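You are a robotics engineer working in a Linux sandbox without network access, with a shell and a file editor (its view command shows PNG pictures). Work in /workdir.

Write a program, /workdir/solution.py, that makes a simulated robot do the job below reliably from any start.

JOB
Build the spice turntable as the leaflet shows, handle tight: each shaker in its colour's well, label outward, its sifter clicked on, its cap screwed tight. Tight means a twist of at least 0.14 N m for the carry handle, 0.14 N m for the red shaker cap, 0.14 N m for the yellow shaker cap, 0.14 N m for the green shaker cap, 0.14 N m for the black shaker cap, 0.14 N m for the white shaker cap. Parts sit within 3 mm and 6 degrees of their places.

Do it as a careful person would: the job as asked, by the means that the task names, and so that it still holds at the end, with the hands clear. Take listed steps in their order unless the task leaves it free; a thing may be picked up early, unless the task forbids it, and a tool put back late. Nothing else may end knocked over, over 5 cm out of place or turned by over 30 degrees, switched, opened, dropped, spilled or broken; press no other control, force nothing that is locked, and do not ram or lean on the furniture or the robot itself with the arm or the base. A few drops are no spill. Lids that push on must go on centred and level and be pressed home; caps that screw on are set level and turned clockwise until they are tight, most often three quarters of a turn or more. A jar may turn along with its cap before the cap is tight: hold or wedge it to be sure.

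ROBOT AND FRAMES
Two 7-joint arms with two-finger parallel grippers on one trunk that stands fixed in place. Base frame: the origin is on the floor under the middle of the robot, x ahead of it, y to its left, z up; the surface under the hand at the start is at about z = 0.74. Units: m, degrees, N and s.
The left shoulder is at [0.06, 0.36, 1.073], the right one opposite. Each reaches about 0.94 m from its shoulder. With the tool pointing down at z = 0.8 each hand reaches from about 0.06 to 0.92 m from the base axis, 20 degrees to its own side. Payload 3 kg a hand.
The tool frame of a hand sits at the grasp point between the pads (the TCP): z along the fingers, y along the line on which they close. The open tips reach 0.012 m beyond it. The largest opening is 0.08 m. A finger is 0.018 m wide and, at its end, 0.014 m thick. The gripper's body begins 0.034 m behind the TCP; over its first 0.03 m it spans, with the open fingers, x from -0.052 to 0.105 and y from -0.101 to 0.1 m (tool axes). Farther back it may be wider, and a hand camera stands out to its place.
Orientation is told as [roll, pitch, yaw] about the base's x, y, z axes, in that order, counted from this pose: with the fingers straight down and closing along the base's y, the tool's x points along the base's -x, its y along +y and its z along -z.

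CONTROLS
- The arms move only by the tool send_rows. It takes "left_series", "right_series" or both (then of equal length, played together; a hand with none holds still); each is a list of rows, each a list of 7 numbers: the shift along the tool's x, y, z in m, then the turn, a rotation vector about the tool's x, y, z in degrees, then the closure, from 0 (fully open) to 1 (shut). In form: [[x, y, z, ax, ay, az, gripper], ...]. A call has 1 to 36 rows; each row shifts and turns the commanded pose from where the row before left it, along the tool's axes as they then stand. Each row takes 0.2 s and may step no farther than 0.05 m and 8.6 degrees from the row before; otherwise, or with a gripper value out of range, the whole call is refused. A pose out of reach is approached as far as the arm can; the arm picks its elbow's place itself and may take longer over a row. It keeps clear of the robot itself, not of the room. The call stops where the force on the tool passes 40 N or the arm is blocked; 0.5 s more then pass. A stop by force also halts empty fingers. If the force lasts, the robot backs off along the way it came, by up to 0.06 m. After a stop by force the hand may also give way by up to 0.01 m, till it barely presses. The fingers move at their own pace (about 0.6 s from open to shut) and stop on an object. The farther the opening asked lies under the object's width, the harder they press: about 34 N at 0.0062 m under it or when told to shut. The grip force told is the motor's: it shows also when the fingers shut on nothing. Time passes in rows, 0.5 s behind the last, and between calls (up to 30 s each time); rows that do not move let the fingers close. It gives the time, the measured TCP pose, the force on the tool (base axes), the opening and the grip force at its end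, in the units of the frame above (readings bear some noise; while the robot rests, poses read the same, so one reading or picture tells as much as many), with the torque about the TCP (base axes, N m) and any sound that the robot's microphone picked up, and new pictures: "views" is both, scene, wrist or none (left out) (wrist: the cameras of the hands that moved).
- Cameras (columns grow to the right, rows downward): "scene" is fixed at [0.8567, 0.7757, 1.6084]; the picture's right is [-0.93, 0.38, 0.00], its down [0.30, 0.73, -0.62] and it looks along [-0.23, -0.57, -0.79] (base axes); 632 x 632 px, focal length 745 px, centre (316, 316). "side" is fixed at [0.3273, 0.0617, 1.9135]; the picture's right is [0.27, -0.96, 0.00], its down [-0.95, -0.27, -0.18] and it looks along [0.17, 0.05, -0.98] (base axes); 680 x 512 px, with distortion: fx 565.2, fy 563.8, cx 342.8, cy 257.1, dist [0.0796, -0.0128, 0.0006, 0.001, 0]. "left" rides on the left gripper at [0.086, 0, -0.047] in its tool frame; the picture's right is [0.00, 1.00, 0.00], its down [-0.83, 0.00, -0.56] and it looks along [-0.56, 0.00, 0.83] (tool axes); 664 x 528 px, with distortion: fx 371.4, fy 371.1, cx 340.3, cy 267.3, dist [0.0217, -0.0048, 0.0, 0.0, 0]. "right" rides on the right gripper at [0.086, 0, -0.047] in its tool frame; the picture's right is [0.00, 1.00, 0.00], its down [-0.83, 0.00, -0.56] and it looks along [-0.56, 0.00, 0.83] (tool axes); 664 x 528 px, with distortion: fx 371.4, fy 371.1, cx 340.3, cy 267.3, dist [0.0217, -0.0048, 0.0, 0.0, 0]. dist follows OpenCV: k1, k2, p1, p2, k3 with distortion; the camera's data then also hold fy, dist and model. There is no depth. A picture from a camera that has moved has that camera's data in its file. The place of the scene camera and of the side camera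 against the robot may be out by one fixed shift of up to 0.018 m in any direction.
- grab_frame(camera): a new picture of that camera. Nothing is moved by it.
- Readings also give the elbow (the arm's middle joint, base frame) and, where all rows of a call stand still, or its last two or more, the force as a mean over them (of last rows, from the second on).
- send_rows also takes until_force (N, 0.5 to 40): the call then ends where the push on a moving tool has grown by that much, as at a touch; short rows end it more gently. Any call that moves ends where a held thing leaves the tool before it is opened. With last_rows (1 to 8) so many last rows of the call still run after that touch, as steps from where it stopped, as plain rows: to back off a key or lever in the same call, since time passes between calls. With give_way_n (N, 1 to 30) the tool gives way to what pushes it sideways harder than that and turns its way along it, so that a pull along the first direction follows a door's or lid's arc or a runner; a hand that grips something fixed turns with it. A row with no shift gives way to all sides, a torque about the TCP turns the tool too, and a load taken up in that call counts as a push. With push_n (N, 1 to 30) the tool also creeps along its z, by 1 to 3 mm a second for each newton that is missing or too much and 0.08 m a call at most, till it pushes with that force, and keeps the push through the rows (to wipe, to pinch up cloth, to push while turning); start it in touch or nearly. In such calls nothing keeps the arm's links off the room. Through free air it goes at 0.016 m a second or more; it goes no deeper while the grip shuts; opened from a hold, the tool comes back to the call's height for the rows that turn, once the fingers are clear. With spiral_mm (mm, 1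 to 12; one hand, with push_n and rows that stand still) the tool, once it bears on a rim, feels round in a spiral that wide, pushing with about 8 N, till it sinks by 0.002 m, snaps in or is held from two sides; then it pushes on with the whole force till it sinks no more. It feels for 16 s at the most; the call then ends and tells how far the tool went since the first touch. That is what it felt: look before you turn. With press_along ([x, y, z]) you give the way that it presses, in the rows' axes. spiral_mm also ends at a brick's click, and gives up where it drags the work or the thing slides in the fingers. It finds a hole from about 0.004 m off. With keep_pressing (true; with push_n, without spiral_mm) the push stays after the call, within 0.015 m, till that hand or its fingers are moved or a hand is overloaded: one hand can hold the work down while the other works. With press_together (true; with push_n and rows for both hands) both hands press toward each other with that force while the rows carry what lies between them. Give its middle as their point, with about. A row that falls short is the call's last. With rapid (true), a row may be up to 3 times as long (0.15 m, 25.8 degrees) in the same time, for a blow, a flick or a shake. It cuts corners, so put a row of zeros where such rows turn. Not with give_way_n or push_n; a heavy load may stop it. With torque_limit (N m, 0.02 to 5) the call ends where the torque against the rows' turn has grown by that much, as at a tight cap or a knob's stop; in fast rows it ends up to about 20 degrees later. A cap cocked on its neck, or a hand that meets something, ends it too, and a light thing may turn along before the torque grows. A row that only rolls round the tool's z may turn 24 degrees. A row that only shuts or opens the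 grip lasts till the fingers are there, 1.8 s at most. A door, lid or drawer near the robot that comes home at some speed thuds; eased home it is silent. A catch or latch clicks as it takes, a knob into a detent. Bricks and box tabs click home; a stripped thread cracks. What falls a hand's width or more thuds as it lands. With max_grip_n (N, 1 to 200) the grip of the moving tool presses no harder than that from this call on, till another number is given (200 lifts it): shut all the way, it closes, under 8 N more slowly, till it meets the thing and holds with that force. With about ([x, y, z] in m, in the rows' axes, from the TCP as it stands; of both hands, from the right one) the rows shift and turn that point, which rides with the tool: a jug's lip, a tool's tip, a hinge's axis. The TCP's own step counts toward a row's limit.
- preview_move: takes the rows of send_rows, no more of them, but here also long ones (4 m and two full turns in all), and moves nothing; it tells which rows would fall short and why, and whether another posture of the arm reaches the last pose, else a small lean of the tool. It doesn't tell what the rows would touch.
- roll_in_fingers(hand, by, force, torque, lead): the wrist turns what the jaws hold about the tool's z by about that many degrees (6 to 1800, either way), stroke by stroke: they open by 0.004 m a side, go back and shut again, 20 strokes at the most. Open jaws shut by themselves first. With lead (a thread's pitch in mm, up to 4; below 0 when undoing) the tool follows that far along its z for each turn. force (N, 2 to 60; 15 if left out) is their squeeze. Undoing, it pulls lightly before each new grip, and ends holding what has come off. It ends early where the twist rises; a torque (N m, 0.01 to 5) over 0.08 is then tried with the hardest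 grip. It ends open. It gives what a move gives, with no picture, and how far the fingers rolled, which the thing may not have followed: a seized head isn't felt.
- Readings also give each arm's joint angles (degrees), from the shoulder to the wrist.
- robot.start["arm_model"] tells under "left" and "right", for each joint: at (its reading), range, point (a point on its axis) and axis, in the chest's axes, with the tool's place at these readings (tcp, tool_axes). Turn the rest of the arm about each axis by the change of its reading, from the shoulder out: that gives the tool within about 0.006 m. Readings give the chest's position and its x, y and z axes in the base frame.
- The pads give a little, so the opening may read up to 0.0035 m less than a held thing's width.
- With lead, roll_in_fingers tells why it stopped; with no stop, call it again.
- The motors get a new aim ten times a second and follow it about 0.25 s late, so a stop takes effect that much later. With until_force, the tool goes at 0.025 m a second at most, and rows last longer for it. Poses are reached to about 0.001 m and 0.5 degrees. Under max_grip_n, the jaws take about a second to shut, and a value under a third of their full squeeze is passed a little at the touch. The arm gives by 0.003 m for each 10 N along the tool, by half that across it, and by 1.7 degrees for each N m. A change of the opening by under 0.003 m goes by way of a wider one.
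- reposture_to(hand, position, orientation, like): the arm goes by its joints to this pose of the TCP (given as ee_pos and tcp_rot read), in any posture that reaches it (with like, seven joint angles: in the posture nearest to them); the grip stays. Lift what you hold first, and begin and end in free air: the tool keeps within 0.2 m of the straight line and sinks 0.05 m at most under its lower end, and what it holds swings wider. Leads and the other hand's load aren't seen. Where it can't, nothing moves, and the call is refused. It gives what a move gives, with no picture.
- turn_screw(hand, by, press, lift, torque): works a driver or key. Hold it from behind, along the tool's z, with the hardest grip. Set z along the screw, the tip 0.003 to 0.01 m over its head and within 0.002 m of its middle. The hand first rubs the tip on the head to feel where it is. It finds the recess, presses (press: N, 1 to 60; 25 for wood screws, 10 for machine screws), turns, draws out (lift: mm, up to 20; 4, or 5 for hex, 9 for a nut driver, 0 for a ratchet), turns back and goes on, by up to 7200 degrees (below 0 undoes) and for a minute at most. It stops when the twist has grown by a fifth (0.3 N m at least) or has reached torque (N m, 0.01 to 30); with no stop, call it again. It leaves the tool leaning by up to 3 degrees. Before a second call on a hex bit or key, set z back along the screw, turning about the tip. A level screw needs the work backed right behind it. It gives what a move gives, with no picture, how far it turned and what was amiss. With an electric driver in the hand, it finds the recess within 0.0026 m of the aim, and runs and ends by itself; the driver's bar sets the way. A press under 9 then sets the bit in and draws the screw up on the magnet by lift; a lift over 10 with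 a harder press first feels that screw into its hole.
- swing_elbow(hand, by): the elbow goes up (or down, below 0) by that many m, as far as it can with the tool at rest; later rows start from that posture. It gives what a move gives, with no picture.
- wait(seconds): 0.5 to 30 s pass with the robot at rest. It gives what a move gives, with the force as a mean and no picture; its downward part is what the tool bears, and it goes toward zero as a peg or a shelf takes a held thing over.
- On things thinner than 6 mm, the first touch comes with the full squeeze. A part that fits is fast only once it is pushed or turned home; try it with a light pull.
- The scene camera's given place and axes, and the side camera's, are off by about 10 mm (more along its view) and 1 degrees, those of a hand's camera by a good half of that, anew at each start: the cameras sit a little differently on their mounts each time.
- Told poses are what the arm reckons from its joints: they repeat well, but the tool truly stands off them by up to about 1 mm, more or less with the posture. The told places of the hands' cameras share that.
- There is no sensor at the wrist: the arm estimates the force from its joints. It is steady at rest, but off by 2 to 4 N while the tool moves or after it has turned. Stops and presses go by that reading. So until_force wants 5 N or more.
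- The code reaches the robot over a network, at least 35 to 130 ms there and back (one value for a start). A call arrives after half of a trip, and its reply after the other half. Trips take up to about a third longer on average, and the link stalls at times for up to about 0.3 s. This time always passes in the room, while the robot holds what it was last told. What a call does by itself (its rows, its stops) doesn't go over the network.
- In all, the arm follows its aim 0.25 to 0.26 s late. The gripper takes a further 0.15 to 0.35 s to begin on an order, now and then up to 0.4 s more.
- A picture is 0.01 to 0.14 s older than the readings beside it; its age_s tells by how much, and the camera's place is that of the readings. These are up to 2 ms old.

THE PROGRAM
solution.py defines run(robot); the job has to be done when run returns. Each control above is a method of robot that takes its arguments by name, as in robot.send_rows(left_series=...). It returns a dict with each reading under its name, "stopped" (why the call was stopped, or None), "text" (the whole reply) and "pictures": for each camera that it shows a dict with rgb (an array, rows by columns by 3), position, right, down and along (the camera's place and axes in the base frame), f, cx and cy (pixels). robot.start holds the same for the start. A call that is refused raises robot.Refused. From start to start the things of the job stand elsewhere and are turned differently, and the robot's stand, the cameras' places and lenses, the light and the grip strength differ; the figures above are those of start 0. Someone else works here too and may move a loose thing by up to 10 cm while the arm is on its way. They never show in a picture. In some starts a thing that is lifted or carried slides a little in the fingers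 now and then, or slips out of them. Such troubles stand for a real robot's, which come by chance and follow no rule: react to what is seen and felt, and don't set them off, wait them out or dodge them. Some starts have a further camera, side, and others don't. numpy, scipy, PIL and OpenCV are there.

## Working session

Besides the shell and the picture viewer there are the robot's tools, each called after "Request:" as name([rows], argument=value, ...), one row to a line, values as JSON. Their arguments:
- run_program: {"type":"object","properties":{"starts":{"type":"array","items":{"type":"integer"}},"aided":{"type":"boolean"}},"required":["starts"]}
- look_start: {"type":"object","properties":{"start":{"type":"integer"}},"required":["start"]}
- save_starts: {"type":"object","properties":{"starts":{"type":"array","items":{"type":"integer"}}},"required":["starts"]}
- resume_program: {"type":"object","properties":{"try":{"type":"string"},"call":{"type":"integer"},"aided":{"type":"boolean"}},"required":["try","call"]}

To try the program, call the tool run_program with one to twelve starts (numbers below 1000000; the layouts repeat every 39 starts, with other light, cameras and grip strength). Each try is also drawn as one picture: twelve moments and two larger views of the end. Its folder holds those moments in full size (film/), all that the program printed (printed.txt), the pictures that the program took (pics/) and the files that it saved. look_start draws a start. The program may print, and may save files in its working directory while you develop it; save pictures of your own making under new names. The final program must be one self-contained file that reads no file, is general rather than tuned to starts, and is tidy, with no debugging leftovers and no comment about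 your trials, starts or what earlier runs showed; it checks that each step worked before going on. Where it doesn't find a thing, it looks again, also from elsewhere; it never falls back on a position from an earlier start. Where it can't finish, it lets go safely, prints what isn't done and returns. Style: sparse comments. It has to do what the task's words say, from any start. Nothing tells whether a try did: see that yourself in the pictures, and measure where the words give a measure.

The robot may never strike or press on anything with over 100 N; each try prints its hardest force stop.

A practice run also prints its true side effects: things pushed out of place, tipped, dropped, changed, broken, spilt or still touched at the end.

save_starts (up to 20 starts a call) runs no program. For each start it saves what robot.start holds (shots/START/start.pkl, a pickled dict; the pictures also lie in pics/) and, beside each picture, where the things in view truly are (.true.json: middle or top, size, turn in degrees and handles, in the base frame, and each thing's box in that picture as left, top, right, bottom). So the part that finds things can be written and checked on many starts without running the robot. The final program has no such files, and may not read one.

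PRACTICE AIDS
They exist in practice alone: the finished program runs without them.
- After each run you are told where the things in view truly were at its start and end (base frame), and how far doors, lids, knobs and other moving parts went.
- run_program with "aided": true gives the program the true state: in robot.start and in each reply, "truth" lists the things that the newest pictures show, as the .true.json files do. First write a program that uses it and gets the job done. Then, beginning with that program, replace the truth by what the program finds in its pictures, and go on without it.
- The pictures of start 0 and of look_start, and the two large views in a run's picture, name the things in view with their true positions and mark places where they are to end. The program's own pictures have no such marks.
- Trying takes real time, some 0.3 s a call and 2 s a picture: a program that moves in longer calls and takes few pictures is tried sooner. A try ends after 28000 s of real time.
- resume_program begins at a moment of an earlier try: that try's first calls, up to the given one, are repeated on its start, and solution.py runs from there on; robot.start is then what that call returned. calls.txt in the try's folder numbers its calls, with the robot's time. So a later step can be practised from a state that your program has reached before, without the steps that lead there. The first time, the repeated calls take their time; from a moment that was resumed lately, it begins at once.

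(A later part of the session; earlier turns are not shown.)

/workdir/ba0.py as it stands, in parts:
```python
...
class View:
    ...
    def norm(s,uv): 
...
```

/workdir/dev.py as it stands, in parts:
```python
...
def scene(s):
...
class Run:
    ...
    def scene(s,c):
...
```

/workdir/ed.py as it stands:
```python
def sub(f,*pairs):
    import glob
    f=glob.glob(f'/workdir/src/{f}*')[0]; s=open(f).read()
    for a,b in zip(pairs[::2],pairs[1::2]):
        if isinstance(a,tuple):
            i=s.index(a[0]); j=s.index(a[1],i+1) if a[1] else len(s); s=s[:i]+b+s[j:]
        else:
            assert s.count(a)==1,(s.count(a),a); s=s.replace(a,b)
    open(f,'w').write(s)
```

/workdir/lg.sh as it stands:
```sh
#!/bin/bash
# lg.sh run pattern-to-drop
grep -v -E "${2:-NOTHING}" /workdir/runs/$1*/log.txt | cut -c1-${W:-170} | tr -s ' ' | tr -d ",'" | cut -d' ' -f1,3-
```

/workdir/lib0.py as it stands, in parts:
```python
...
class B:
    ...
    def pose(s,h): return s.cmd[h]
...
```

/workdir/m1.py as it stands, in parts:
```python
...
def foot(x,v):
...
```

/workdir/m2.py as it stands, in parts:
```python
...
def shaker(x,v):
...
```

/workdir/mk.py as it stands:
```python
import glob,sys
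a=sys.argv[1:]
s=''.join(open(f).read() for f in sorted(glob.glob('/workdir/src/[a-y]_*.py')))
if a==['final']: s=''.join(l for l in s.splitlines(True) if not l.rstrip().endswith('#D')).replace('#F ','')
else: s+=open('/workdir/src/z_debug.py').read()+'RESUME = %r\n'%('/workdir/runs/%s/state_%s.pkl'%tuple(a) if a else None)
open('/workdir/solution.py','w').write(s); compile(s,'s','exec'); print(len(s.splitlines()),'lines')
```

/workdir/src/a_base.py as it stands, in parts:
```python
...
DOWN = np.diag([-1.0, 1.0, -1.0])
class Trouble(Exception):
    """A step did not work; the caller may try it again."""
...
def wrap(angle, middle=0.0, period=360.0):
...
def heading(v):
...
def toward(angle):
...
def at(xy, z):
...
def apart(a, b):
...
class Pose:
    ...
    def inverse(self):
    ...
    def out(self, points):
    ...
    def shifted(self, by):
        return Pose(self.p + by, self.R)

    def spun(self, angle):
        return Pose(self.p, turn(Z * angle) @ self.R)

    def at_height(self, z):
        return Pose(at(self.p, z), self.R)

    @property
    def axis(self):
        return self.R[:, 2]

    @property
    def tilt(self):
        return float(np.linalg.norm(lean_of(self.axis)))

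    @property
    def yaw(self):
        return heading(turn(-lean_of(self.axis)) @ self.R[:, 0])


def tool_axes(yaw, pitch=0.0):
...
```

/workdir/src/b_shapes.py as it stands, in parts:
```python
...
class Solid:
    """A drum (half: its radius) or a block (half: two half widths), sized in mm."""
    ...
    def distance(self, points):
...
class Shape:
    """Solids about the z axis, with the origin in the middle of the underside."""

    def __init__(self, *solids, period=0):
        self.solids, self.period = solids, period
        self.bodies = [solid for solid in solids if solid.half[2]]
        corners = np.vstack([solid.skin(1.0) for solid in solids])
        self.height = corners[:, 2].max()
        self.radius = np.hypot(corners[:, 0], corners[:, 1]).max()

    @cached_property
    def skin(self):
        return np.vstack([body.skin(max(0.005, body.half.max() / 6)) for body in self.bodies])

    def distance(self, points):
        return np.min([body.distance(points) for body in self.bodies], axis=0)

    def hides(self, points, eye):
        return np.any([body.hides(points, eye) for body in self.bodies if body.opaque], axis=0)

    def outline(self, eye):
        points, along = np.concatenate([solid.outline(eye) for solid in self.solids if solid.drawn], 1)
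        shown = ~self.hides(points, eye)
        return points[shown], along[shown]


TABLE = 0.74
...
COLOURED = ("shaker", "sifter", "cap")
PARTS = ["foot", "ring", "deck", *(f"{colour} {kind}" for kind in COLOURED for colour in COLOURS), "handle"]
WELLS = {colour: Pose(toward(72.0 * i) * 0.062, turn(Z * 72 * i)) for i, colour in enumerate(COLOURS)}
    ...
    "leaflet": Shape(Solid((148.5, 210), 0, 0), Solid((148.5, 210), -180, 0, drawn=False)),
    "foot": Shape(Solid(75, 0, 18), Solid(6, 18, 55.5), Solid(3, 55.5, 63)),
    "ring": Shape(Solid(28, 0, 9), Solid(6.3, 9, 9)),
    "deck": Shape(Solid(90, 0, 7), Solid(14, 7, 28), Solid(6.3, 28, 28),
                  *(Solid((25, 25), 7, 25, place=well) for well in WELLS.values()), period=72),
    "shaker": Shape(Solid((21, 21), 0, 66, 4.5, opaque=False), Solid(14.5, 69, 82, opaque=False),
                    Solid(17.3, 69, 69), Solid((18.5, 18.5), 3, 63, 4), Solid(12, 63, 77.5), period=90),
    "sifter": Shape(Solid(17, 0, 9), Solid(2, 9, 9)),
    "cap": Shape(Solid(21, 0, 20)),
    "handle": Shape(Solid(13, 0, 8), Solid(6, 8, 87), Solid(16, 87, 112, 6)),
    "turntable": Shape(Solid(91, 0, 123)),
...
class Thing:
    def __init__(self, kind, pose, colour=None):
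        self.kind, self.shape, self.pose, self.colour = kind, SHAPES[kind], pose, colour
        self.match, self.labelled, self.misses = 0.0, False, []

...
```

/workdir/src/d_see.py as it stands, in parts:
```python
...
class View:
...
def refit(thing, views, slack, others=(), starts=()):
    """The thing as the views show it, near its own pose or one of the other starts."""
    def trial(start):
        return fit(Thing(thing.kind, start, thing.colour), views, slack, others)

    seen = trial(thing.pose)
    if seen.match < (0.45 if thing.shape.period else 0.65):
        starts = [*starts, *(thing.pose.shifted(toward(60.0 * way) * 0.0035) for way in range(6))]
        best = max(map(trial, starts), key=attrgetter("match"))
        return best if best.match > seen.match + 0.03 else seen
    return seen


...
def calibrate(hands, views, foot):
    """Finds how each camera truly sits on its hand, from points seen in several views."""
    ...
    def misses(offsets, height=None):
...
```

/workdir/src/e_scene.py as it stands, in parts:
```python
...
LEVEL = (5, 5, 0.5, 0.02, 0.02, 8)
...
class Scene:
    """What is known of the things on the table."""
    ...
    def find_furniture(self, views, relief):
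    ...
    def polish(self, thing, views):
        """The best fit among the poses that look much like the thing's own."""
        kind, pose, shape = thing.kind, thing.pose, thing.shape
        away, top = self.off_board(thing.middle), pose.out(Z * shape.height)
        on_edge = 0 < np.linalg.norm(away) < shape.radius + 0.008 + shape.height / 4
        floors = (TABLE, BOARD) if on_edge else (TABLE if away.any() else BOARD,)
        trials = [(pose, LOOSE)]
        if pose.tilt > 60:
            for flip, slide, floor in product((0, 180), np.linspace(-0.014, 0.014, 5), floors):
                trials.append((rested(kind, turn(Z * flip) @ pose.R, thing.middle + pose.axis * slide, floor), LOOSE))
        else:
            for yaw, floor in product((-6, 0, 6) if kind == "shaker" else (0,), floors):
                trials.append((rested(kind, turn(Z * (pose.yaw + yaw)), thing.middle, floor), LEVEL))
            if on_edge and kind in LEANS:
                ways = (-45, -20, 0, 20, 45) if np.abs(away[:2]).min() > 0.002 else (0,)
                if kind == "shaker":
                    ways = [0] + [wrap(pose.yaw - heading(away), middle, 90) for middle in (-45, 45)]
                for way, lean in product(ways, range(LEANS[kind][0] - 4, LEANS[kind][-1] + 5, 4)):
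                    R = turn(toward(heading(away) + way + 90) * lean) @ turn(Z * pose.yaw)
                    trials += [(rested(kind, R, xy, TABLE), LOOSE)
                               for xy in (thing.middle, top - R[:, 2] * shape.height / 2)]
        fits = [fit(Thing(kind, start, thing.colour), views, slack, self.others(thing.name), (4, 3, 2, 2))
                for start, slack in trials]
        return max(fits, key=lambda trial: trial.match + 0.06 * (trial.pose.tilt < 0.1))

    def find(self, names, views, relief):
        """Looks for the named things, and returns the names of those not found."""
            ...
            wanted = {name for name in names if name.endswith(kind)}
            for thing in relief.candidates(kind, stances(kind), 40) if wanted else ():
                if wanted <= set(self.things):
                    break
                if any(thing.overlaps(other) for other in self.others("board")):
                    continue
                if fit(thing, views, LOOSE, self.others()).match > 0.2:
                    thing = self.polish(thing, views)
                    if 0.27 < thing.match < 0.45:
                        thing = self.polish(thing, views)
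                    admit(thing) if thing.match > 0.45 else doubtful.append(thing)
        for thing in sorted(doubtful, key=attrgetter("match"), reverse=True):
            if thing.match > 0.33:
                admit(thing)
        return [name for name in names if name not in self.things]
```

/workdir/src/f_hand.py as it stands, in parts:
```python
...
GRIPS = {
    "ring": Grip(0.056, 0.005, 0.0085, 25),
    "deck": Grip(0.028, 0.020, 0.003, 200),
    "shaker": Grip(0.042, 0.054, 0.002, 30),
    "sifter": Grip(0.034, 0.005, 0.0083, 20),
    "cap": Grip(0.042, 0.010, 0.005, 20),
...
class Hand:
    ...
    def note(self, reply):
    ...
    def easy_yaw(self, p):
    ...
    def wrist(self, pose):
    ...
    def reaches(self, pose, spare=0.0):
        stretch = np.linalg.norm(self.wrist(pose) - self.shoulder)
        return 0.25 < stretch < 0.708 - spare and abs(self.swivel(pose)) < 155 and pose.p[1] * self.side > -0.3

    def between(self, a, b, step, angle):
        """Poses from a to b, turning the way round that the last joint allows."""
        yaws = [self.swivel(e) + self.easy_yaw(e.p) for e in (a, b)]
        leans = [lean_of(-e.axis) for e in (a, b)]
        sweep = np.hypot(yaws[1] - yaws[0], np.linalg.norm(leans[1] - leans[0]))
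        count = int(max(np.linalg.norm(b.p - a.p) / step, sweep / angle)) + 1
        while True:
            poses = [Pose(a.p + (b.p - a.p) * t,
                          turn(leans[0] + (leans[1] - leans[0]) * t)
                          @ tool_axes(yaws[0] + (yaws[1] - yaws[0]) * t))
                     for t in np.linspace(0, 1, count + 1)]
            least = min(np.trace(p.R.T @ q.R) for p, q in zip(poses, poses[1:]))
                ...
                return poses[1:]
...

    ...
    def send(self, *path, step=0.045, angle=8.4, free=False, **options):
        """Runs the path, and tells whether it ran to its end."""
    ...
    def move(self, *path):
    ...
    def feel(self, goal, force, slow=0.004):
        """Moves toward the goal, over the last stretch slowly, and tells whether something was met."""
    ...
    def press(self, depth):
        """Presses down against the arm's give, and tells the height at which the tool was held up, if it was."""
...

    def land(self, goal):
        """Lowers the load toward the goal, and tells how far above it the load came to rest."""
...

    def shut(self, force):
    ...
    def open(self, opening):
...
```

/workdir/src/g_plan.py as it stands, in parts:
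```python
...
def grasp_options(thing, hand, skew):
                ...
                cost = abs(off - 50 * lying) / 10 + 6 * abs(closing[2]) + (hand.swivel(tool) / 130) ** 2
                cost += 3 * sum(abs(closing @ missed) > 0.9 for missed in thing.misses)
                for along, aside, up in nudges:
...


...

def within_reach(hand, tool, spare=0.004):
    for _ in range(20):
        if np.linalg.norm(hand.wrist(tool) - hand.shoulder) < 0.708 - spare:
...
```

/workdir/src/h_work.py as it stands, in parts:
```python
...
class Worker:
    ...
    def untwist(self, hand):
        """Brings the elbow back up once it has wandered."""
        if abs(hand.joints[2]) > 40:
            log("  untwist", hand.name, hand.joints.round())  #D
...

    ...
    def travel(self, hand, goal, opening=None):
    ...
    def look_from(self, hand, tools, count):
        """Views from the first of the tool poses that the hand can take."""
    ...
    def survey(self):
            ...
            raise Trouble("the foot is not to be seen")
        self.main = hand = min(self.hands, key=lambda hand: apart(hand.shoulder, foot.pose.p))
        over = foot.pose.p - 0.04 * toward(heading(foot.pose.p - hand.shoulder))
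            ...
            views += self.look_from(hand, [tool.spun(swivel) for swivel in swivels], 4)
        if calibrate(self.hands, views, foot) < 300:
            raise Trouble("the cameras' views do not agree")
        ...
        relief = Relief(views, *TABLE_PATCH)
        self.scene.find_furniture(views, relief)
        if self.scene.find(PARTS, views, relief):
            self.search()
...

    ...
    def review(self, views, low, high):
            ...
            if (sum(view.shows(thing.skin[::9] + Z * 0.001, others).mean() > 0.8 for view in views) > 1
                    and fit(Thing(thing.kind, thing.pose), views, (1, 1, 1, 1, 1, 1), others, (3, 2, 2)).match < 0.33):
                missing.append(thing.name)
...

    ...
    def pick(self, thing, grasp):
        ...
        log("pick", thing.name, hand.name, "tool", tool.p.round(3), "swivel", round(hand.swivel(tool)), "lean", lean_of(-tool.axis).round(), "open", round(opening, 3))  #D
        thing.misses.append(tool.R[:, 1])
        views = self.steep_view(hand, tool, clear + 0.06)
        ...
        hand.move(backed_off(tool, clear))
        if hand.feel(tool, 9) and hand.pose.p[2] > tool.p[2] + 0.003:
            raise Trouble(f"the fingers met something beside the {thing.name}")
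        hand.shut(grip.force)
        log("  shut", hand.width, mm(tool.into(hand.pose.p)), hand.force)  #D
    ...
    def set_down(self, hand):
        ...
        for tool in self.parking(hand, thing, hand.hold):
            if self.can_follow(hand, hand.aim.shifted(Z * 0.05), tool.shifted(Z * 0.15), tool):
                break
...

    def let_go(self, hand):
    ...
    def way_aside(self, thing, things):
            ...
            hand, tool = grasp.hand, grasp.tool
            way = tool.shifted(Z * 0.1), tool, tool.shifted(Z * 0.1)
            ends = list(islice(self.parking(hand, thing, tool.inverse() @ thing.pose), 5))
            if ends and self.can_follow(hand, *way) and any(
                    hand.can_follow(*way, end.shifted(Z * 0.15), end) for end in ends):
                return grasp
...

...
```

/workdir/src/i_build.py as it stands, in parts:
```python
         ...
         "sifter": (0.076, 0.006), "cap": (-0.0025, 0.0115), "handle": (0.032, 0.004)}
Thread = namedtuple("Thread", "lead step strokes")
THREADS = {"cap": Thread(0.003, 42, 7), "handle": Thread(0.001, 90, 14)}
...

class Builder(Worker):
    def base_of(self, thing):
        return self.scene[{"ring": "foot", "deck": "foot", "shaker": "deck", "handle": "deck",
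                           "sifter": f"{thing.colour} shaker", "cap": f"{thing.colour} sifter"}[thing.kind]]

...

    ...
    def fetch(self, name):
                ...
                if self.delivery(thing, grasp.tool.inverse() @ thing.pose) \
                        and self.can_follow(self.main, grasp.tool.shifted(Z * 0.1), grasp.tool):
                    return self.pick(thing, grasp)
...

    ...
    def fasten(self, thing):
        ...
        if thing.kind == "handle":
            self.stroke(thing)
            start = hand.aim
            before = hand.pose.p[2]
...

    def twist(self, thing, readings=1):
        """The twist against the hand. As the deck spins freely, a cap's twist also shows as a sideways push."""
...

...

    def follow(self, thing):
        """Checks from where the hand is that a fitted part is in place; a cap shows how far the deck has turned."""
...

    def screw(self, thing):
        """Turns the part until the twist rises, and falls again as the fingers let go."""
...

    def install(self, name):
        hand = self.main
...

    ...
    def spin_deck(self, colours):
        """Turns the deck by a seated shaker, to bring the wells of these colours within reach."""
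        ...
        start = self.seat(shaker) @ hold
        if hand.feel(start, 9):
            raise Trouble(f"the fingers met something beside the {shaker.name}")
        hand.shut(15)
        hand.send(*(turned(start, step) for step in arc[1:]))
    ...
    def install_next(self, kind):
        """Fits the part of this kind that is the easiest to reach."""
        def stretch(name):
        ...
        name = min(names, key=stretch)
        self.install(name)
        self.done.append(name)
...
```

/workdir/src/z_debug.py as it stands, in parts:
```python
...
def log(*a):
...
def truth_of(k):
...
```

```bash
cd /workdir && cat > t1.py <<'EOF'
from ed import sub
sub('b_','''    """Solids about the z axis, with the origin in the middle of the underside."""

    def __init__(self, *solids, period=0):
        self.solids, self.period = solids, period
''','''    """Solids about the z axis, with the origin in the middle of the underside.

    period: the turn after which it looks the same (0: any); sure: the match that leaves no doubt that it is seen.
    """

    def __init__(self, *solids, period=0, sure=0.62):
        self.solids, self.period, self.sure = solids, period, sure
''','Solid(3, 55.5, 63))','Solid(3, 55.5, 63), sure=0.5)','period=72)','period=72, sure=0.5)','period=90)','period=90, sure=0.45)',
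'87, 112, 6))','87, 112, 6), sure=0.52)',
'self.match, self.labelled, self.misses = 0.0, False, []','self.match, self.labelled, self.turned, self.misses = 0.0, False, 0.0, []',
'''    @property
    def middle(self):''','''    @property
    def certainty(self):
        return self.match / self.shape.sure

    @property
    def middle(self):''')
sub('d_','if seen.match < (0.45 if thing.shape.period else 0.65):','if seen.certainty < 1.05:')
sub('e_','''        return max(fits, key=lambda trial: trial.match + 0.06 * (trial.pose.tilt < 0.1))
''','''        for trial in fits:
            skin = trial.skin
            gap = min(skin[:, 2].min() - TABLE, self["board"].distance(skin).min())
            trial.match -= 30 * max(-gap - 0.003, 0)
        return max(fits, key=lambda trial: trial.match + 0.06 * (trial.pose.tilt < 0.1))
''','if 0.27 < thing.match < 0.45:','if 0.6 < thing.certainty < 1:','if thing.match > 0.45 else','if thing.certainty > 1 else',
'''key=attrgetter("match"), reverse=True):
            if thing.match > 0.33:''','''key=attrgetter("certainty"), reverse=True):
            if thing.certainty > 0.73:''')
sub('f_',('''        stretch = np.linalg.norm(self.wrist(pose)''','    def between'),'''        out = self.wrist(pose) - self.shoulder
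        return (np.hypot(*out[:2]) > 0.22 and np.linalg.norm(out) < 0.708 - spare
                and abs(self.swivel(pose)) < 155 and pose.p[1] * self.side > -0.3)

''','''    def land(self''','''    def reach_down(self, goal, thing):
        """Lowers the open fingers round the thing."""
        while self.feel(goal, 9) and self.pose.p[2] > goal.p[2] + 0.0025:
            if self.press(0.002) is not None:
                raise Trouble(f"the fingers met something beside the {thing.name}")

    def land(self''')
sub('g_','''cost += 3 * sum(abs(closing @ missed) > 0.9 for missed in thing.misses)''','''cost += sum(2 * (abs(closing @ R[:, 1]) > 0.9) + 3 * (np.trace(R.T @ tool.R) > 2.8) for R in thing.misses)''',
'''def within_reach(''','''def above(hand, tool):
    return within_reach(hand, tool.at_height(TABLE + 0.21))


def within_reach(''')
sub('h_','thing.misses.append(tool.R[:, 1])','thing.misses.append(tool.R)',
'if abs(hand.joints[2]) > 40:','if abs(hand.joints[2]) > 45 + (180 - hand.aim.tilt) / 2:',
('        self.main = hand = min(','        if calibrate('),'''        helper, self.main = sorted(self.hands, key=lambda hand: -apart(hand.shoulder, foot.pose.p))
        for hand, height, way in ((helper, 0.15, 1), (self.main, 0.24, 1), (self.main, 0.115, -1)):
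            over = foot.pose.p - 0.04 * toward(heading(foot.pose.p - hand.shoulder))
            tool = within_reach(hand, Pose(at(over, TABLE + height), tool_axes(hand.easy_yaw(over))), 0.006)
            views += self.look_from(hand, [tool.spun(way * swivel) for swivel in (135, 45, -45, -135)], 4)
''','''        self.scene.find_furniture(views, relief)
''','''        self.scene = Scene()
        self.scene.find_furniture(views, relief)
        self.scene.find(["foot"], views, relief)
        if min(refit(self.scene["foot"], some, LEVEL).certainty for some in (views[:12], views[-3:])) < 0.6:
            raise Trouble("the foot was moved while it was measured")
''','(3, 2, 2)).match < 0.33):','(3, 2, 2)).certainty < 0.75):',
'''        if hand.feel(tool, 9) and hand.pose.p[2] > tool.p[2] + 0.003:
            raise Trouble(f"the fingers met something beside the {thing.name}")
''','''        hand.reach_down(tool, thing)
''','hand.aim.shifted(Z * 0.05), tool.shifted(Z * 0.15), tool)','above(hand, hand.aim), above(hand, tool), tool)',
'way = tool.shifted(Z * 0.1), tool, tool.shifted(Z * 0.1)','way = above(hand, tool), tool, above(hand, tool)','end.shifted(Z * 0.15), end)','above(hand, end), end)')
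sub('g_','for _ in range(20):','for _ in range(60):')
sub('i_','grasp.tool.shifted(Z * 0.1), grasp.tool','above(self.main, grasp.tool), grasp.tool',
('Thread = named','\n\nclass Builder'),'''# how far a part sinks in one turn, and how many degrees it turns before it begins to tighten
Thread = namedtuple("Thread", "lead free")
THREADS = {"cap": Thread(0.003, 515), "handle": Thread(0.001, 1410)}
''','''            self.stroke(thing)
            start''','''            thing.turned = 0.0
            self.stroke(thing, 270)
            start''',
('    def twist(','    def follow('),'''    def twist(self, thing):
        """The twist against the hand. As the deck spins freely, a cap's twist also shows as a sideways push."""
        hand, twists = self.main, []
        for again in range(2):
            if again:
                hand.note(self.robot.wait(seconds=0.6))
            push = np.cross(hand.force, thing.pose.p - self.scene["deck"].pose.p)[2]
            twists += [hand.torque[2], push] if thing.kind == "cap" else [hand.torque[2]]
        return np.mean(twists)

    def stroke(self, thing, angle):
        """Turns the held part down its thread, and tells whether it went all the way."""
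        hand, start = self.main, self.main.aim
        angle = min(angle, hand.swivel(start) + 135)
        poses = [(start @ hand.hold).spun(-step).shifted(-Z * THREADS[thing.kind].lead * step / 360) @ hand.hold.inverse()
                 for step in np.linspace(0, angle, int(abs(angle) / 8.2) + 2)[1:]]
        went = hand.send(*poses[:5], max_grip_n=200)
        if went and poses[5:]:
            went = hand.send(*poses[5:], torque_limit=0.4)
        thing.turned += hand.swivel(start) - hand.swivel(hand.pose)
        return went

''',('    def screw(','    def install('),'''    def regrip(self, thing, swivel):
        hand, grip = self.main, GRIPS[thing.kind]

        def tool():
            pinch = thing.pose.out(Z * (grip.pinch + grip.depth))
            return Pose(pinch, tool_axes(hand.easy_yaw(pinch) + swivel))

        if np.linalg.norm(hand.pose.p - tool().p) > 0.015:
            self.travel(hand, tool().shifted(Z * 0.04), grip.width + 0.014)
            self.follow(thing)
            hand.reach_down(tool(), thing)
        hand.move(Pose(tool().p, hand.aim.R), tool())
        hand.shut(200)
        if abs(hand.width - grip.width + 0.001) > 0.003:
            raise Trouble(f"the fingers lost the {thing.name}")
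        hand.hold = Pose(R=DOWN)

    def screw(self, thing):
        """Runs the part down its thread, then tightens it in short strokes until it resists."""
        hand, free = self.main, THREADS[thing.kind].free
        went, earlier = True, 0.0
        for _ in range(free // 250 + 10):
            swivel, angle = 135, free - thing.turned
            tightening = hand.opening and (angle < 15 or not went)
            if tightening:
                # With the pads across the deck's way, a tight cap cannot roll out of them.
                outward = heading(thing.pose.p - self.scene["deck"].pose.p)
                swivel, angle = wrap(outward - hand.easy_yaw(thing.pose.p), -15, 180) + 16, 36
            if hand.opening:
                self.regrip(thing, swivel)
            went = self.stroke(thing, angle)
            wound = self.twist(thing) if tightening else 0.0
            hand.open(GRIPS[thing.kind].width + 0.014)
            twist = wound - self.twist(thing) if tightening else 0.0
            log("  stroke to %.0f turned %.0f twist %.2f" % (hand.swivel(hand.pose), thing.turned, twist), went, truth_of(thing))  #D
            self.follow(thing)
            if twist > 2.5 * TIGHT or min(twist, earlier) > 1.4 * TIGHT:
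                self.let_go(hand)
                return
            earlier = twist
        raise Trouble(f"the {thing.name} did not get tight")

''','''        if hand.feel(start, 9):
            raise Trouble(f"the fingers met something beside the {shaker.name}")
''','''        hand.reach_down(start, shaker)
''','''1410)}
''','''1410)}
TIGHT = 0.14
''',('''        """Fits the part of this kind''','        self.install(name)'),'''        """Fits a part of this kind, choosing one that is easy to reach and keeps the deck in balance."""
        def stretch(name):
            return self.stretch((self.scene["deck"].pose @ WELLS[name.split()[0]]).p) if kind in COLOURED else 0

        def imbalance(name):
            shakers = {other for other in (name, *self.mounted) if other.endswith("shaker")}
            return round(np.linalg.norm(sum((WELLS[other.split()[0]].p for other in shakers), 0 * X)), 2)

        names = [name for name in PARTS if name.endswith(kind) and name not in self.done]
        names = [name for name in names if name in self.mounted] or names
        if min(map(stretch, names)) > 0.695:
            self.spin_deck([name.split()[0] for name in names])
        name = min(names, key=lambda name: (stretch(name) > 0.695, imbalance(name), stretch(name)))
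''')
EOF
python3 t1.py; python3 mk.py
```

```text
1687 lines
```

Request:
run_program(starts=[2,8,12,18], aided=true)

```text
start 2: the program ran to its end; ended at 1268 s after 1011 calls; force stops 0; side effects: none; picture: runs/030_start2/film.png
truly, at the start (base frame, m): turntable foot middle [0.658, 0.157, 0.784], turned -179.0 degrees; bearing ring middle [0.74, 0.305, 0.756], turned -90.0 degrees; turntable deck middle [0.705, 0.534, 0.766], turned 30.0 degrees; chili shaker middle [0.42, 0.137, 0.761], turned -52.0 degrees; mustard shaker middle [0.517, 0.37, 0.793], turned 25.0 degrees; dill shaker middle [0.417, 0.055, 0.761], turned -69.0 degrees; pepper shaker middle [0.679, 0.029, 0.793], turned -107.0 degrees; garlic shaker middle [0.501, -0.238, 0.781], turned -79.0 degrees; red sifter middle [0.834, -0.131, 0.744], turned 128.0 degrees; red shaker cap middle [0.459, -0.104, 0.75], turned 45.0 degrees; yellow sifter middle [0.348, 0.15, 0.744], turned 65.0 degrees; yellow shaker cap middle [0.717, -0.246, 0.75], turned 178.0 degrees; green sifter middle [0.548, -0.095, 0.756], turned 34.0 degrees; green shaker cap middle [0.662, -0.172, 0.762], turned 10.0 degrees; black sifter middle [0.613, 0.01, 0.756], turned -24.0 degrees; black shaker cap middle [0.642, -0.094, 0.762], turned 163.0 degrees
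truly, at the end (base frame, m): turntable foot middle [0.66, 0.158, 0.784], turned 180.0 degrees; bearing ring middle [0.66, 0.157, 0.774], turned -94.0 degrees; turntable deck middle [0.66, 0.159, 0.793], turned -22.0 degrees; chili shaker middle [0.637, 0.101, 0.827], turned -23.0 degrees; mustard shaker middle [0.708, 0.119, 0.827], turned 48.0 degrees; dill shaker middle [0.712, 0.192, 0.827], turned 120.0 degrees; pepper shaker middle [0.644, 0.219, 0.827], turned -168.0 degrees; garlic shaker middle [0.598, 0.163, 0.827], turned -95.0 degrees; red sifter middle [0.637, 0.101, 0.867], turned -166.0 degrees; red shaker cap middle [0.637, 0.101, 0.864], turned 59.0 degrees; yellow sifter middle [0.708, 0.119, 0.867], turned 55.0 degrees; yellow shaker cap middle [0.708, 0.119, 0.864], turned 153.0 degrees; green sifter middle [0.712, 0.192, 0.867], turned 39.0 degrees; green shaker cap middle [0.712, 0.192, 0.864], turned -14.0 degrees; black sifter middle [0.644, 0.219, 0.867], turned -153.0 degrees; black shaker cap middle [0.644, 0.219, 0.864], turned 109.0 degrees
The turntable is built.
sim 1267.5 real 2122 cpu 94 calls 1011

start 8: the program ran to its end; ended at 744 s after 1566 calls; force stops 0; side effects: none; picture: runs/030_start8/film.png
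truly, at the start (base frame, m): turntable foot middle [0.69, 0.22, 0.784], turned -90.0 degrees; bearing ring middle [0.74, 0.355, 0.756], turned -90.0 degrees; turntable deck middle [0.65, 0.527, 0.766], turned 173.0 degrees; chili shaker middle [0.421, 0.367, 0.761], turned -2.0 degrees; mustard shaker middle [0.55, 0.237, 0.793], turned 88.0 degrees; dill shaker middle [0.506, 0.044, 0.793], turned -123.0 degrees; pepper shaker middle [0.602, 0.355, 0.793], turned 119.0 degrees; garlic shaker middle [0.566, -0.198, 0.781], turned 30.0 degrees; red sifter middle [0.43, 0.122, 0.744], turned -78.0 degrees; red shaker cap middle [0.605, 0.063, 0.762], turned 91.0 degrees; yellow sifter middle [0.729, 0.063, 0.756], turned -3.0 degrees; yellow shaker cap middle [0.607, -0.112, 0.762], turned -99.0 degrees; green sifter middle [0.858, -0.071, 0.744], turned -45.0 degrees; green shaker cap middle [0.545, -0.068, 0.762], turned -163.0 degrees; black sifter middle [0.601, -0.029, 0.756], turned 89.0 degrees; black shaker cap middle [0.479, -0.146, 0.757], turned -79.0 degrees
truly, at the end (base frame, m): turntable foot middle [0.69, 0.22, 0.784], turned -90.0 degrees; bearing ring middle [0.691, 0.22, 0.774], turned -92.0 degrees; turntable deck middle [0.691, 0.22, 0.793], turned 165.0 degrees; chili shaker middle [0.421, 0.367, 0.761], turned -2.0 degrees; mustard shaker middle [0.638, 0.253, 0.827], turned -123.0 degrees; dill shaker middle [0.506, 0.044, 0.793], turned -123.0 degrees; pepper shaker middle [0.712, 0.162, 0.827], turned 21.0 degrees; garlic shaker middle [0.566, -0.198, 0.781], turned 30.0 degrees; red sifter middle [0.43, 0.122, 0.744], turned -78.0 degrees; red shaker cap middle [0.605, 0.063, 0.762], turned 91.0 degrees; yellow sifter middle [0.729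, 0.063, 0.756], turned -3.0 degrees; yellow shaker cap middle [0.607, -0.112, 0.762], turned -99.0 degrees; green sifter middle [0.858, -0.071, 0.744], turned -45.0 degrees; green shaker cap middle [0.545, -0.068, 0.762], turned -163.0 degrees; black sifter middle [0.601, -0.029, 0.756], turned 89.0 degrees; black shaker cap middle [0.479, -0.146, 0.757], turned -79.0 degrees
Stopped: the red shaker could not be taken up
Not fitted: red shaker, green shaker, white shaker, red sifter, yellow sifter, green sifter, black sifter, white sifter, red cap, yellow cap, green cap, black cap, white cap, handle
sim 744.3 real 1403 cpu 132 calls 1566

start 12: the program ran to its end; ended at 222 s after 226 calls; force stops 0; side effects: shaker dill cap is still touched; picture: runs/030_start12/film.png
truly, at the start (base frame, m): turntable foot middle [0.74, 0.12, 0.784], turned -90.0 degrees; bearing ring middle [0.577, 0.362, 0.756], turned 82.0 degrees; turntable deck middle [0.781, 0.446, 0.766], turned 92.0 degrees; chili shaker middle [0.465, 0.242, 0.761], turned -19.0 degrees; mustard shaker middle [0.473, -0.078, 0.761], turned 92.0 degrees; dill shaker middle [0.507, 0.19, 0.781], turned -16.0 degrees; pepper shaker middle [0.773, 0.27, 0.793], turned 132.0 degrees; garlic shaker middle [0.873, -0.241, 0.781], turned 170.0 degrees; red sifter middle [0.735, -0.06, 0.756], turned 44.0 degrees; red shaker cap middle [0.789, 0.003, 0.762], turned 10.0 degrees; yellow sifter middle [0.653, -0.09, 0.756], turned -100.0 degrees; yellow shaker cap middle [0.702, -0.317, 0.75], turned -106.0 degrees; green sifter middle [0.637, -0.267, 0.753], turned -5.0 degrees; green shaker cap middle [0.529, 0.003, 0.758], turned -131.0 degrees; black sifter middle [0.654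, -0.146, 0.756], turned 9.0 degrees; black shaker cap middle [0.511, -0.179, 0.75], turned -48.0 degrees
truly, at the end (base frame, m): turntable foot middle [0.673, 0.134, 0.784], turned -90.0 degrees; bearing ring middle [0.577, 0.362, 0.756], turned 82.0 degrees; turntable deck middle [0.781, 0.446, 0.766], turned 92.0 degrees; chili shaker middle [0.465, 0.242, 0.761], turned -19.0 degrees; mustard shaker middle [0.473, -0.078, 0.761], turned 92.0 degrees; dill shaker middle [0.507, 0.19, 0.781], turned -16.0 degrees; pepper shaker middle [0.773, 0.27, 0.793], turned 132.0 degrees; garlic shaker middle [0.873, -0.241, 0.781], turned 170.0 degrees; red sifter middle [0.735, -0.06, 0.756], turned 44.0 degrees; red shaker cap middle [0.789, 0.003, 0.762], turned 10.0 degrees; yellow sifter middle [0.653, -0.09, 0.756], turned -100.0 degrees; yellow shaker cap middle [0.702, -0.317, 0.75], turned -106.0 degrees; green sifter middle [0.637, -0.267, 0.753], turned -5.0 degrees; green shaker cap middle [0.487, 0.033, 1.348], turned -131.0 degrees; black sifter middle [0.654, -0.146, 0.756], turned 9.0 degrees; black shaker cap middle [0.511, -0.179, 0.75], turned -48.0 degrees
Stopped: there is no place to set the green cap down
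The hands are not clear: there is no place to set the green cap down
Not fitted: ring, deck, red shaker, yellow shaker, green shaker, black shaker, white shaker, red sifter, yellow sifter, green sifter, black sifter, white sifter, red cap, yellow cap, green cap, black cap, white cap, handle
sim 221.8 real 361 cpu 109 calls 226

start 18: the program ran to its end; ended at 613 s after 572 calls; force stops 0; side effects: shaker mustard sifter is still touched; picture: runs/030_start18/film.png
truly, at the start (base frame, m): turntable foot middle [0.69, 0.07, 0.784], turned -90.0 degrees; bearing ring middle [0.521, 0.312, 0.756], turned -89.0 degrees; turntable deck middle [0.685, 0.348, 0.766], turned -90.0 degrees; chili shaker middle [0.451, 0.224, 0.781], turned 179.0 degrees; mustard shaker middle [0.496, -0.094, 0.793], turned 72.0 degrees; dill shaker middle [0.419, 0.048, 0.761], turned -110.0 degrees; pepper shaker middle [0.571, 0.195, 0.793], turned 83.0 degrees; garlic shaker middle [0.504, -0.345, 0.781], turned -137.0 degrees; red sifter middle [0.737, -0.185, 0.756], turned -111.0 degrees; red shaker cap middle [0.728, -0.078, 0.762], turned -59.0 degrees; yellow sifter middle [0.483, -0.212, 0.753], turned 171.0 degrees; yellow shaker cap middle [0.685, -0.364, 0.75], turned -69.0 degrees; green sifter middle [0.654, -0.062, 0.756], turned 88.0 degrees; green shaker cap middle [0.605, -0.186, 0.762], turned -113.0 degrees; black sifter middle [0.579, -0.358, 0.744], turned -168.0 degrees; black shaker cap middle [0.833, -0.284, 0.75], turned 161.0 degrees
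truly, at the end (base frame, m): turntable foot middle [0.69, 0.07, 0.784], turned -90.0 degrees; bearing ring middle [0.69, 0.07, 0.774], turned -57.0 degrees; turntable deck middle [0.69, 0.07, 0.793], turned -86.0 degrees; chili shaker middle [0.628, 0.066, 0.827], turned -87.0 degrees; mustard shaker middle [0.675, 0.01, 0.827], turned -15.0 degrees; dill shaker middle [0.744, 0.037, 0.827], turned 58.0 degrees; pepper shaker middle [0.737, 0.11, 0.827], turned 131.0 degrees; garlic shaker middle [0.668, 0.127, 0.827], turned -158.0 degrees; red sifter middle [0.628, 0.066, 0.867], turned -48.0 degrees; red shaker cap middle [0.728, -0.078, 0.762], turned -59.0 degrees; yellow sifter middle [0.506, 0.105, 1.427], turned -68.0 degrees; yellow shaker cap middle [0.685, -0.364, 0.75], turned -69.0 degrees; green sifter middle [0.654, -0.062, 0.756], turned 88.0 degrees; green shaker cap middle [0.605, -0.186, 0.762], turned -113.0 degrees; black sifter middle [0.579, -0.358, 0.744], turned -168.0 degrees; black shaker cap middle [0.833, -0.284, 0.75], turned 161.0 degrees
Stopped: there is no place to set the yellow sifter down
The hands are not clear: there is no place to set the yellow sifter down
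Not fitted: yellow sifter, green sifter, black sifter, red cap, yellow cap, green cap, black cap, white cap, handle
sim 612.5 real 1026 cpu 104 calls 572
```

```bash
cd /workdir && ./lg.sh 030_start2 | grep -E "stroke to|pull|TROUBLE" | sed -E 's/^[0-9]+ //; s/\(\[[0-9. -]+ (0\.[0-9]+)\]/\1/; s/stroke to //; s/turned //; s/twist //' | paste -sd'|' | fold -w 200;  for s in 12 18; do ./lg.sh 030_start$s "checkpoint|above|label|  true|found" | grep -B9 -A1 -m1 "no place" | cut -c1-170; done; ./lg.sh 030_start12 | grep -E "mount|TROUBLE" | head -6;  ./lg.sh 030_start8 "checkpoint|above|  true|found" | awk '$1>190' | cut -c1-150 | uniq -f6 | head -30
```

```text
TROUBLE the fingers met something beside the red sifter|-135 272 0.00 True 0.867 55.0 0 -130.0 16.0)|-108 515 0.00 True 0.865 172.0 0 -132.0 14.0)|2 551 0.42 True 0.864 138.0 0 -138.0 8.0)|TROUBLE the
 white cap was not where it should be|-135 264 0.00 True |-117 515 0.00 True |-105 550 0.30 True |-109 586 0.36 True |-136 269 0.00 True 0.867 -80.0 0 139.0 -2.0)|-111 515 0.00 True 0.865 34.0 0 138.0
 -3.0)|-89 551 0.50 True 0.864 0.0 0 134.0 -8.0)|-135 265 0.00 True 0.867 -10.0 0 -11.0 -8.0)|-115 515 0.00 True 0.865 100.0 0 -11.0 -8.0)|-48 551 0.27 True 0.864 70.0 0 -12.0 -10.0)|-49 586 0.38 True
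 0.864 67.0 0 -15.0 -14.0)|-135 259 0.00 True 0.867 84.0 0 56.0 -13.0)|-120 515 0.00 True 0.865 -172.0 0 57.0 -13.0)|15 550 0.23 True 0.864 159.0 0 54.0 -16.0)|13 586 0.35 True 0.864 153.0 0 49.0 -21.
0)|pull [ 0.9 -2.9 -7.1] 0.0|-135 259 0.00 True |-135 529 0.00 True |-135 799 0.00 True |-135 1069 0.00 True |-135 1339 0.00 True |65 1410 0.00 True |-80 1446 0.10 True |-122 1481 0.30 True |-113 1517
 0.16 True |-115 1553 0.18 True |-111 1589 0.21 True |-116 1624 0.21 True 
190 mount [3.0 3.1 1.2] [-0.02 -0.38 0.17] 28
190 mount [0.3 5.6 -0.5] [0.13 0.03 0.19] 28
192 pick green cap left tool [0.529 0.002 0.764] swivel 69 lean [8. 8. 0.] open 0.058
195 confirm green cap [-0.1 0.3 -0.2] 0.85 1
198 confirm green cap [0.3 -0.3 -0.1] 0.95 1
198 confirm green cap [-0.2 0.2 0.0] 0.86 2
198 seen green cap [0.529 0.003 0.758] tilt 24 match 0.86 err [-0.3 0.3 -0.4] tilt 25 dyaw 0
201 shut 0.0414 [-0.0 -0.1 -0.2] [0.2 0.6 0.3]
204 hold green cap [-0.4 -0.3 -0.8] [-0.2 -0.2 -0.1] [0. 0.1 0.1] 0.84 0.84 true-exp ([0.1 -0.5 -0.6] 24)
204 TROUBLE there is no place to set the green cap down
206 hold green cap [0.2 0.2 0.1] [-0.2 -0.4 -0.2] [0. 0. 0.1] 0.84 0.85 true-exp ([0.6 -0.0 0.1] 24)
536 down -0.7 [0.8 0.1 0.7]
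537 press 4.5 [ 1. -1.7 6.3] False
539 press 6.3 [ 0.6 -0.9 8.1] False
544 press 1.6 [0.7 2.1 5.9] False
545 down -0.2 [0.4 -0.1 0.5]
546 press 4.4 [1.2 1.8 8.7] False
548 press 5.9 [-1. 0.4 12.7] False
550 TROUBLE the yellow sifter did not go on
552 hold yellow sifter [0.4 -0.0 0.5] [-0.3 -0.2 -0.5] [0. 0.1 0. ] 0.46 0.53 true-exp ([0.9 -0.3 -1.5] 5)
552 TROUBLE there is no place to set the yellow sifter down
554 hold yellow sifter [0.3 0.2 0.5] [-0.3 -0.2 -0.6] [-0. -0. 0.] 0.46 0.54 true-exp ([1.3 0.2 -1.9] 5)
94 mount [2.9 3.6 1.0] [ 0.07 -0.31 0.11] 28
94 mount [0.3 5.3 0.5] [0.14 0.07 0.21] 28
94 TROUBLE the foot was moved while it was measured
190 mount [3.0 3.1 1.2] [-0.02 -0.38 0.17] 28
190 mount [0.3 5.6 -0.5] [0.13 0.03 0.19] 28
204 TROUBLE there is no place to set the green cap down
191 confirm black shaker [-0.4 0.1 -0.0] 0.6 1
191 confirm black shaker [0.3 -0.2 -0.0] 0.58 2
191 seen black shaker [0.602 0.355 0.793] tilt 0 match 0.58 err [-0.2 -0.3 0.3] tilt 0 dyaw 0
194 shut 0.0419 [-0.2 -0.2 -0.1] [0.1 1.1 0.9]
202 hold black shaker [0.0 -0.3 -0.3] [-0.5 0.1 -0.1] [-0. -0.1 0.1] 0.67 0.55 true-exp ([-0.2 -0.2 0.4] 0)
202 base deck [-0.5 0.3 0.3] -0.2 0.69 2
205 press 2.3 [-0.6 0. 4.2] False
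206 down 0.5 [0.2 0.1 0.7]
209 follow [-0.6 0.0 0.1] black shaker [0.712 0.162 0.827] tilt 0 match 0.51 err [-0.3 -0.2 -0.3] tilt 0 dyaw -0
210 preview left hand would fall short: row 3 4 (row 3: the arm would meet the robots body; short by 0.155 m and 0.0 degrees; another posture of the a
211 preview left hand would fall short: row 3 4 (row 3: the arm would meet the robots body; short by 0.163 m and 0.0 degrees; another posture of the a
212 preview left hand would fall short: row 3 4 (row 3: the arm would meet the robots body; short by 0.158 m and 0.0 degrees; another posture of the a
213 preview left hand would fall short: row 3 4 (row 3: the arm would meet the robots body; short by 0.162 m and 0.0 degrees; another posture of the a
214 preview left hand would fall short: row 3 4 (row 3: the arm would meet the robots body; short by 0.158 m and 0.0 degrees; another posture of the a
215 preview left hand would fall short: row 3 4 (row 3: the arm would meet the robots body; short by 0.166 m and 0.0 degrees; another posture of the a
216 preview left hand would fall short: row 3 4 (row 3: the arm would meet the robots body; short by 0.179 m and 0.0 degrees; another posture of the a
217 preview left hand would fall short: row 3 4 (row 3: the arm would meet the robots body; short by 0.155 m and 0.0 degrees; another posture of the a
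218 preview left hand would fall short: row 3 4 (row 3: the arm would meet the robots body; short by 0.182 m and 0.0 degrees; another posture of the a
219 preview left hand would fall short: row 2 3 4 (row 2: the arm would meet the robots body; short by 0.004 m and 1.0 degrees; another posture of the
220 preview left hand would fall short: row 3 4 (row 3: the arm would meet the robots body; short by 0.163 m and 0.0 degrees; another posture of the a
221 preview left hand would fall short: row 3 4 (row 3: the arm would meet the robots body; short by 0.158 m and 0.0 degrees; another posture of the a
222 preview left hand would fall short: row 3 4 (row 3: the arm would meet the robots body; short by 0.162 m and 0.0 degrees; another posture of the a
223 preview left hand would fall short: row 3 4 (row 3: the arm would meet the robots body; short by 0.158 m and 0.0 degrees; another posture of the a
224 preview left hand would fall short: row 3 4 (row 3: the arm would meet the robots body; short by 0.166 m and 0.0 degrees; another posture of the a
225 preview left hand would fall short: row 3 4 (row 3: the arm would meet the robots body; short by 0.186 m and 0.0 degrees; another posture of the a
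226 preview left hand would fall short: row 2 3 4 (row 2: the arm would meet the robots body; short by 0.004 m and 1.0 degrees; another posture of the
227 preview left hand would fall short: row 3 4 (row 3: the arm would meet the robots body; short by 0.179 m and 0.0 degrees; another posture of the a
228 preview left hand would fall short: row 3 4 (row 3: the arm would meet the robots body; short by 0.154 m and 0.0 degrees; another posture of the a
229 preview left hand would fall short: row 3 4 (row 3: the arm would meet the robots body; short by 0.149 m and 0.0 degrees; another posture of the a
230 preview left hand would fall short: row 2 3 4 (row 2: the arm would meet the robots body; short by 0.004 m and 1.0 degrees; another posture of the
```

```bash
cd /workdir && ./lg.sh 030_start2 | grep -B7 -A9 -m1 "fingers met" | cut -c1-150;  ./lg.sh 030_start18 "checkpoint|above|label|  true|confirm" | grep -E -A14 "pick yellow sifter" | cut -c1-150 | head -34
```

```text
513 stop right [-3.2 0.4 0.0] [-0.2 0.1 -0.1] [-1.2 -1.3 0.4]
514 pick red sifter left tool [0.451 0.029 0.753] swivel -5 lean [0. 0. 0.] open 0.05
517 confirm red sifter [0.9 1.3 -0.0] 0.92 1
520 confirm red sifter [-0.2 0.1 -0.0] 0.92 1
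520 confirm red sifter [0.1 -0.1 -0.0] 0.91 2
520 seen red sifter [0.451 0.031 0.744] tilt 0 match 0.91 err [0.4 0.8 0.5] tilt 0 dyaw -0
523 press 1.8 [0.2 1.1 4.8] True
524 TROUBLE the fingers met something beside the red sifter
526 pick red sifter left tool [0.451 0.031 0.753] swivel 25 lean [-0. 0. 0.] open 0.05
529 confirm red sifter [-0.0 0.1 -0.0] 0.95 1
532 confirm red sifter [-0.2 -0.5 0.0] 0.92 1
532 confirm red sifter [0.1 0.4 0.1] 0.89 2
532 seen red sifter [0.451 0.031 0.745] tilt 0 match 0.89 err [0.3 0.8 0.5] tilt 0 dyaw -0
535 shut 0.0332 [-0.5 0.1 -0.4] [-0.1 -0.3 2.4]
543 hold red sifter [-0.1 0.3 -0.3] [0.1 0.1 0.1] [ 0. -0.2 0. ] 0.89 0.88 true-exp ([0.2 0.2 -0.3] 0)
543 base deck [0.1 0.1 0.0] -0.0 0.75 2
543 true deck [0.659 0.157 0.793] tilt 0 match 0.83 err [0.3 -0.0 0.2] tilt 0 dyaw -0
455 pick yellow sifter left tool [ 0.478 -0.212 0.76 ] swivel -82 lean [ -0. -31. 0.] open 0.05
461 seen yellow sifter [ 0.483 -0.213 0.753] tilt 33 match 0.91 err [0.3 -1.1 -0.3] tilt 32 dyaw -0
464 shut 0.0331 [0.4 0.3 0.0] [-1.1 0.2 -0.2]
472 hold yellow sifter [-0.3 0.1 -0.5] [-0.4 0.1 -0.6] [ 0. 0. -0.] 0.46 0.51 true-exp ([-0.5 -0.5 -1.7] 2)
472 base deck [0.1 -0.1 0.1] -0.0 0.75 2
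472 base yellow shaker [0.0 -0.4 -0.0] -0.0 0.56 2
475 press 2.1 [-1.5 0.4 5.2] False
476 down 0.6 [0.9 -0.6 0.7]
477 press 3.9 [-1.5 -0.9 7.6] False
479 press 5.9 [-3.6 -1. 10. ] False
487 hold yellow sifter [0.4 -0.1 0.6] [-0.4 0.0 -0.5] [ 0. -0. -0.] 0.46 0.54 true-exp ([1.1 -0.2 -1.1] 2)
487 base deck [0.1 0.2 0.0] 0.7 0.73 2
487 base yellow shaker [-0.0 -0.4 -0.1] 0.1 0.54 2
490 press 2.0 [-0.8 0. 4.4] False
491 down 0.6 [0.4 -0.4 0.8]
```

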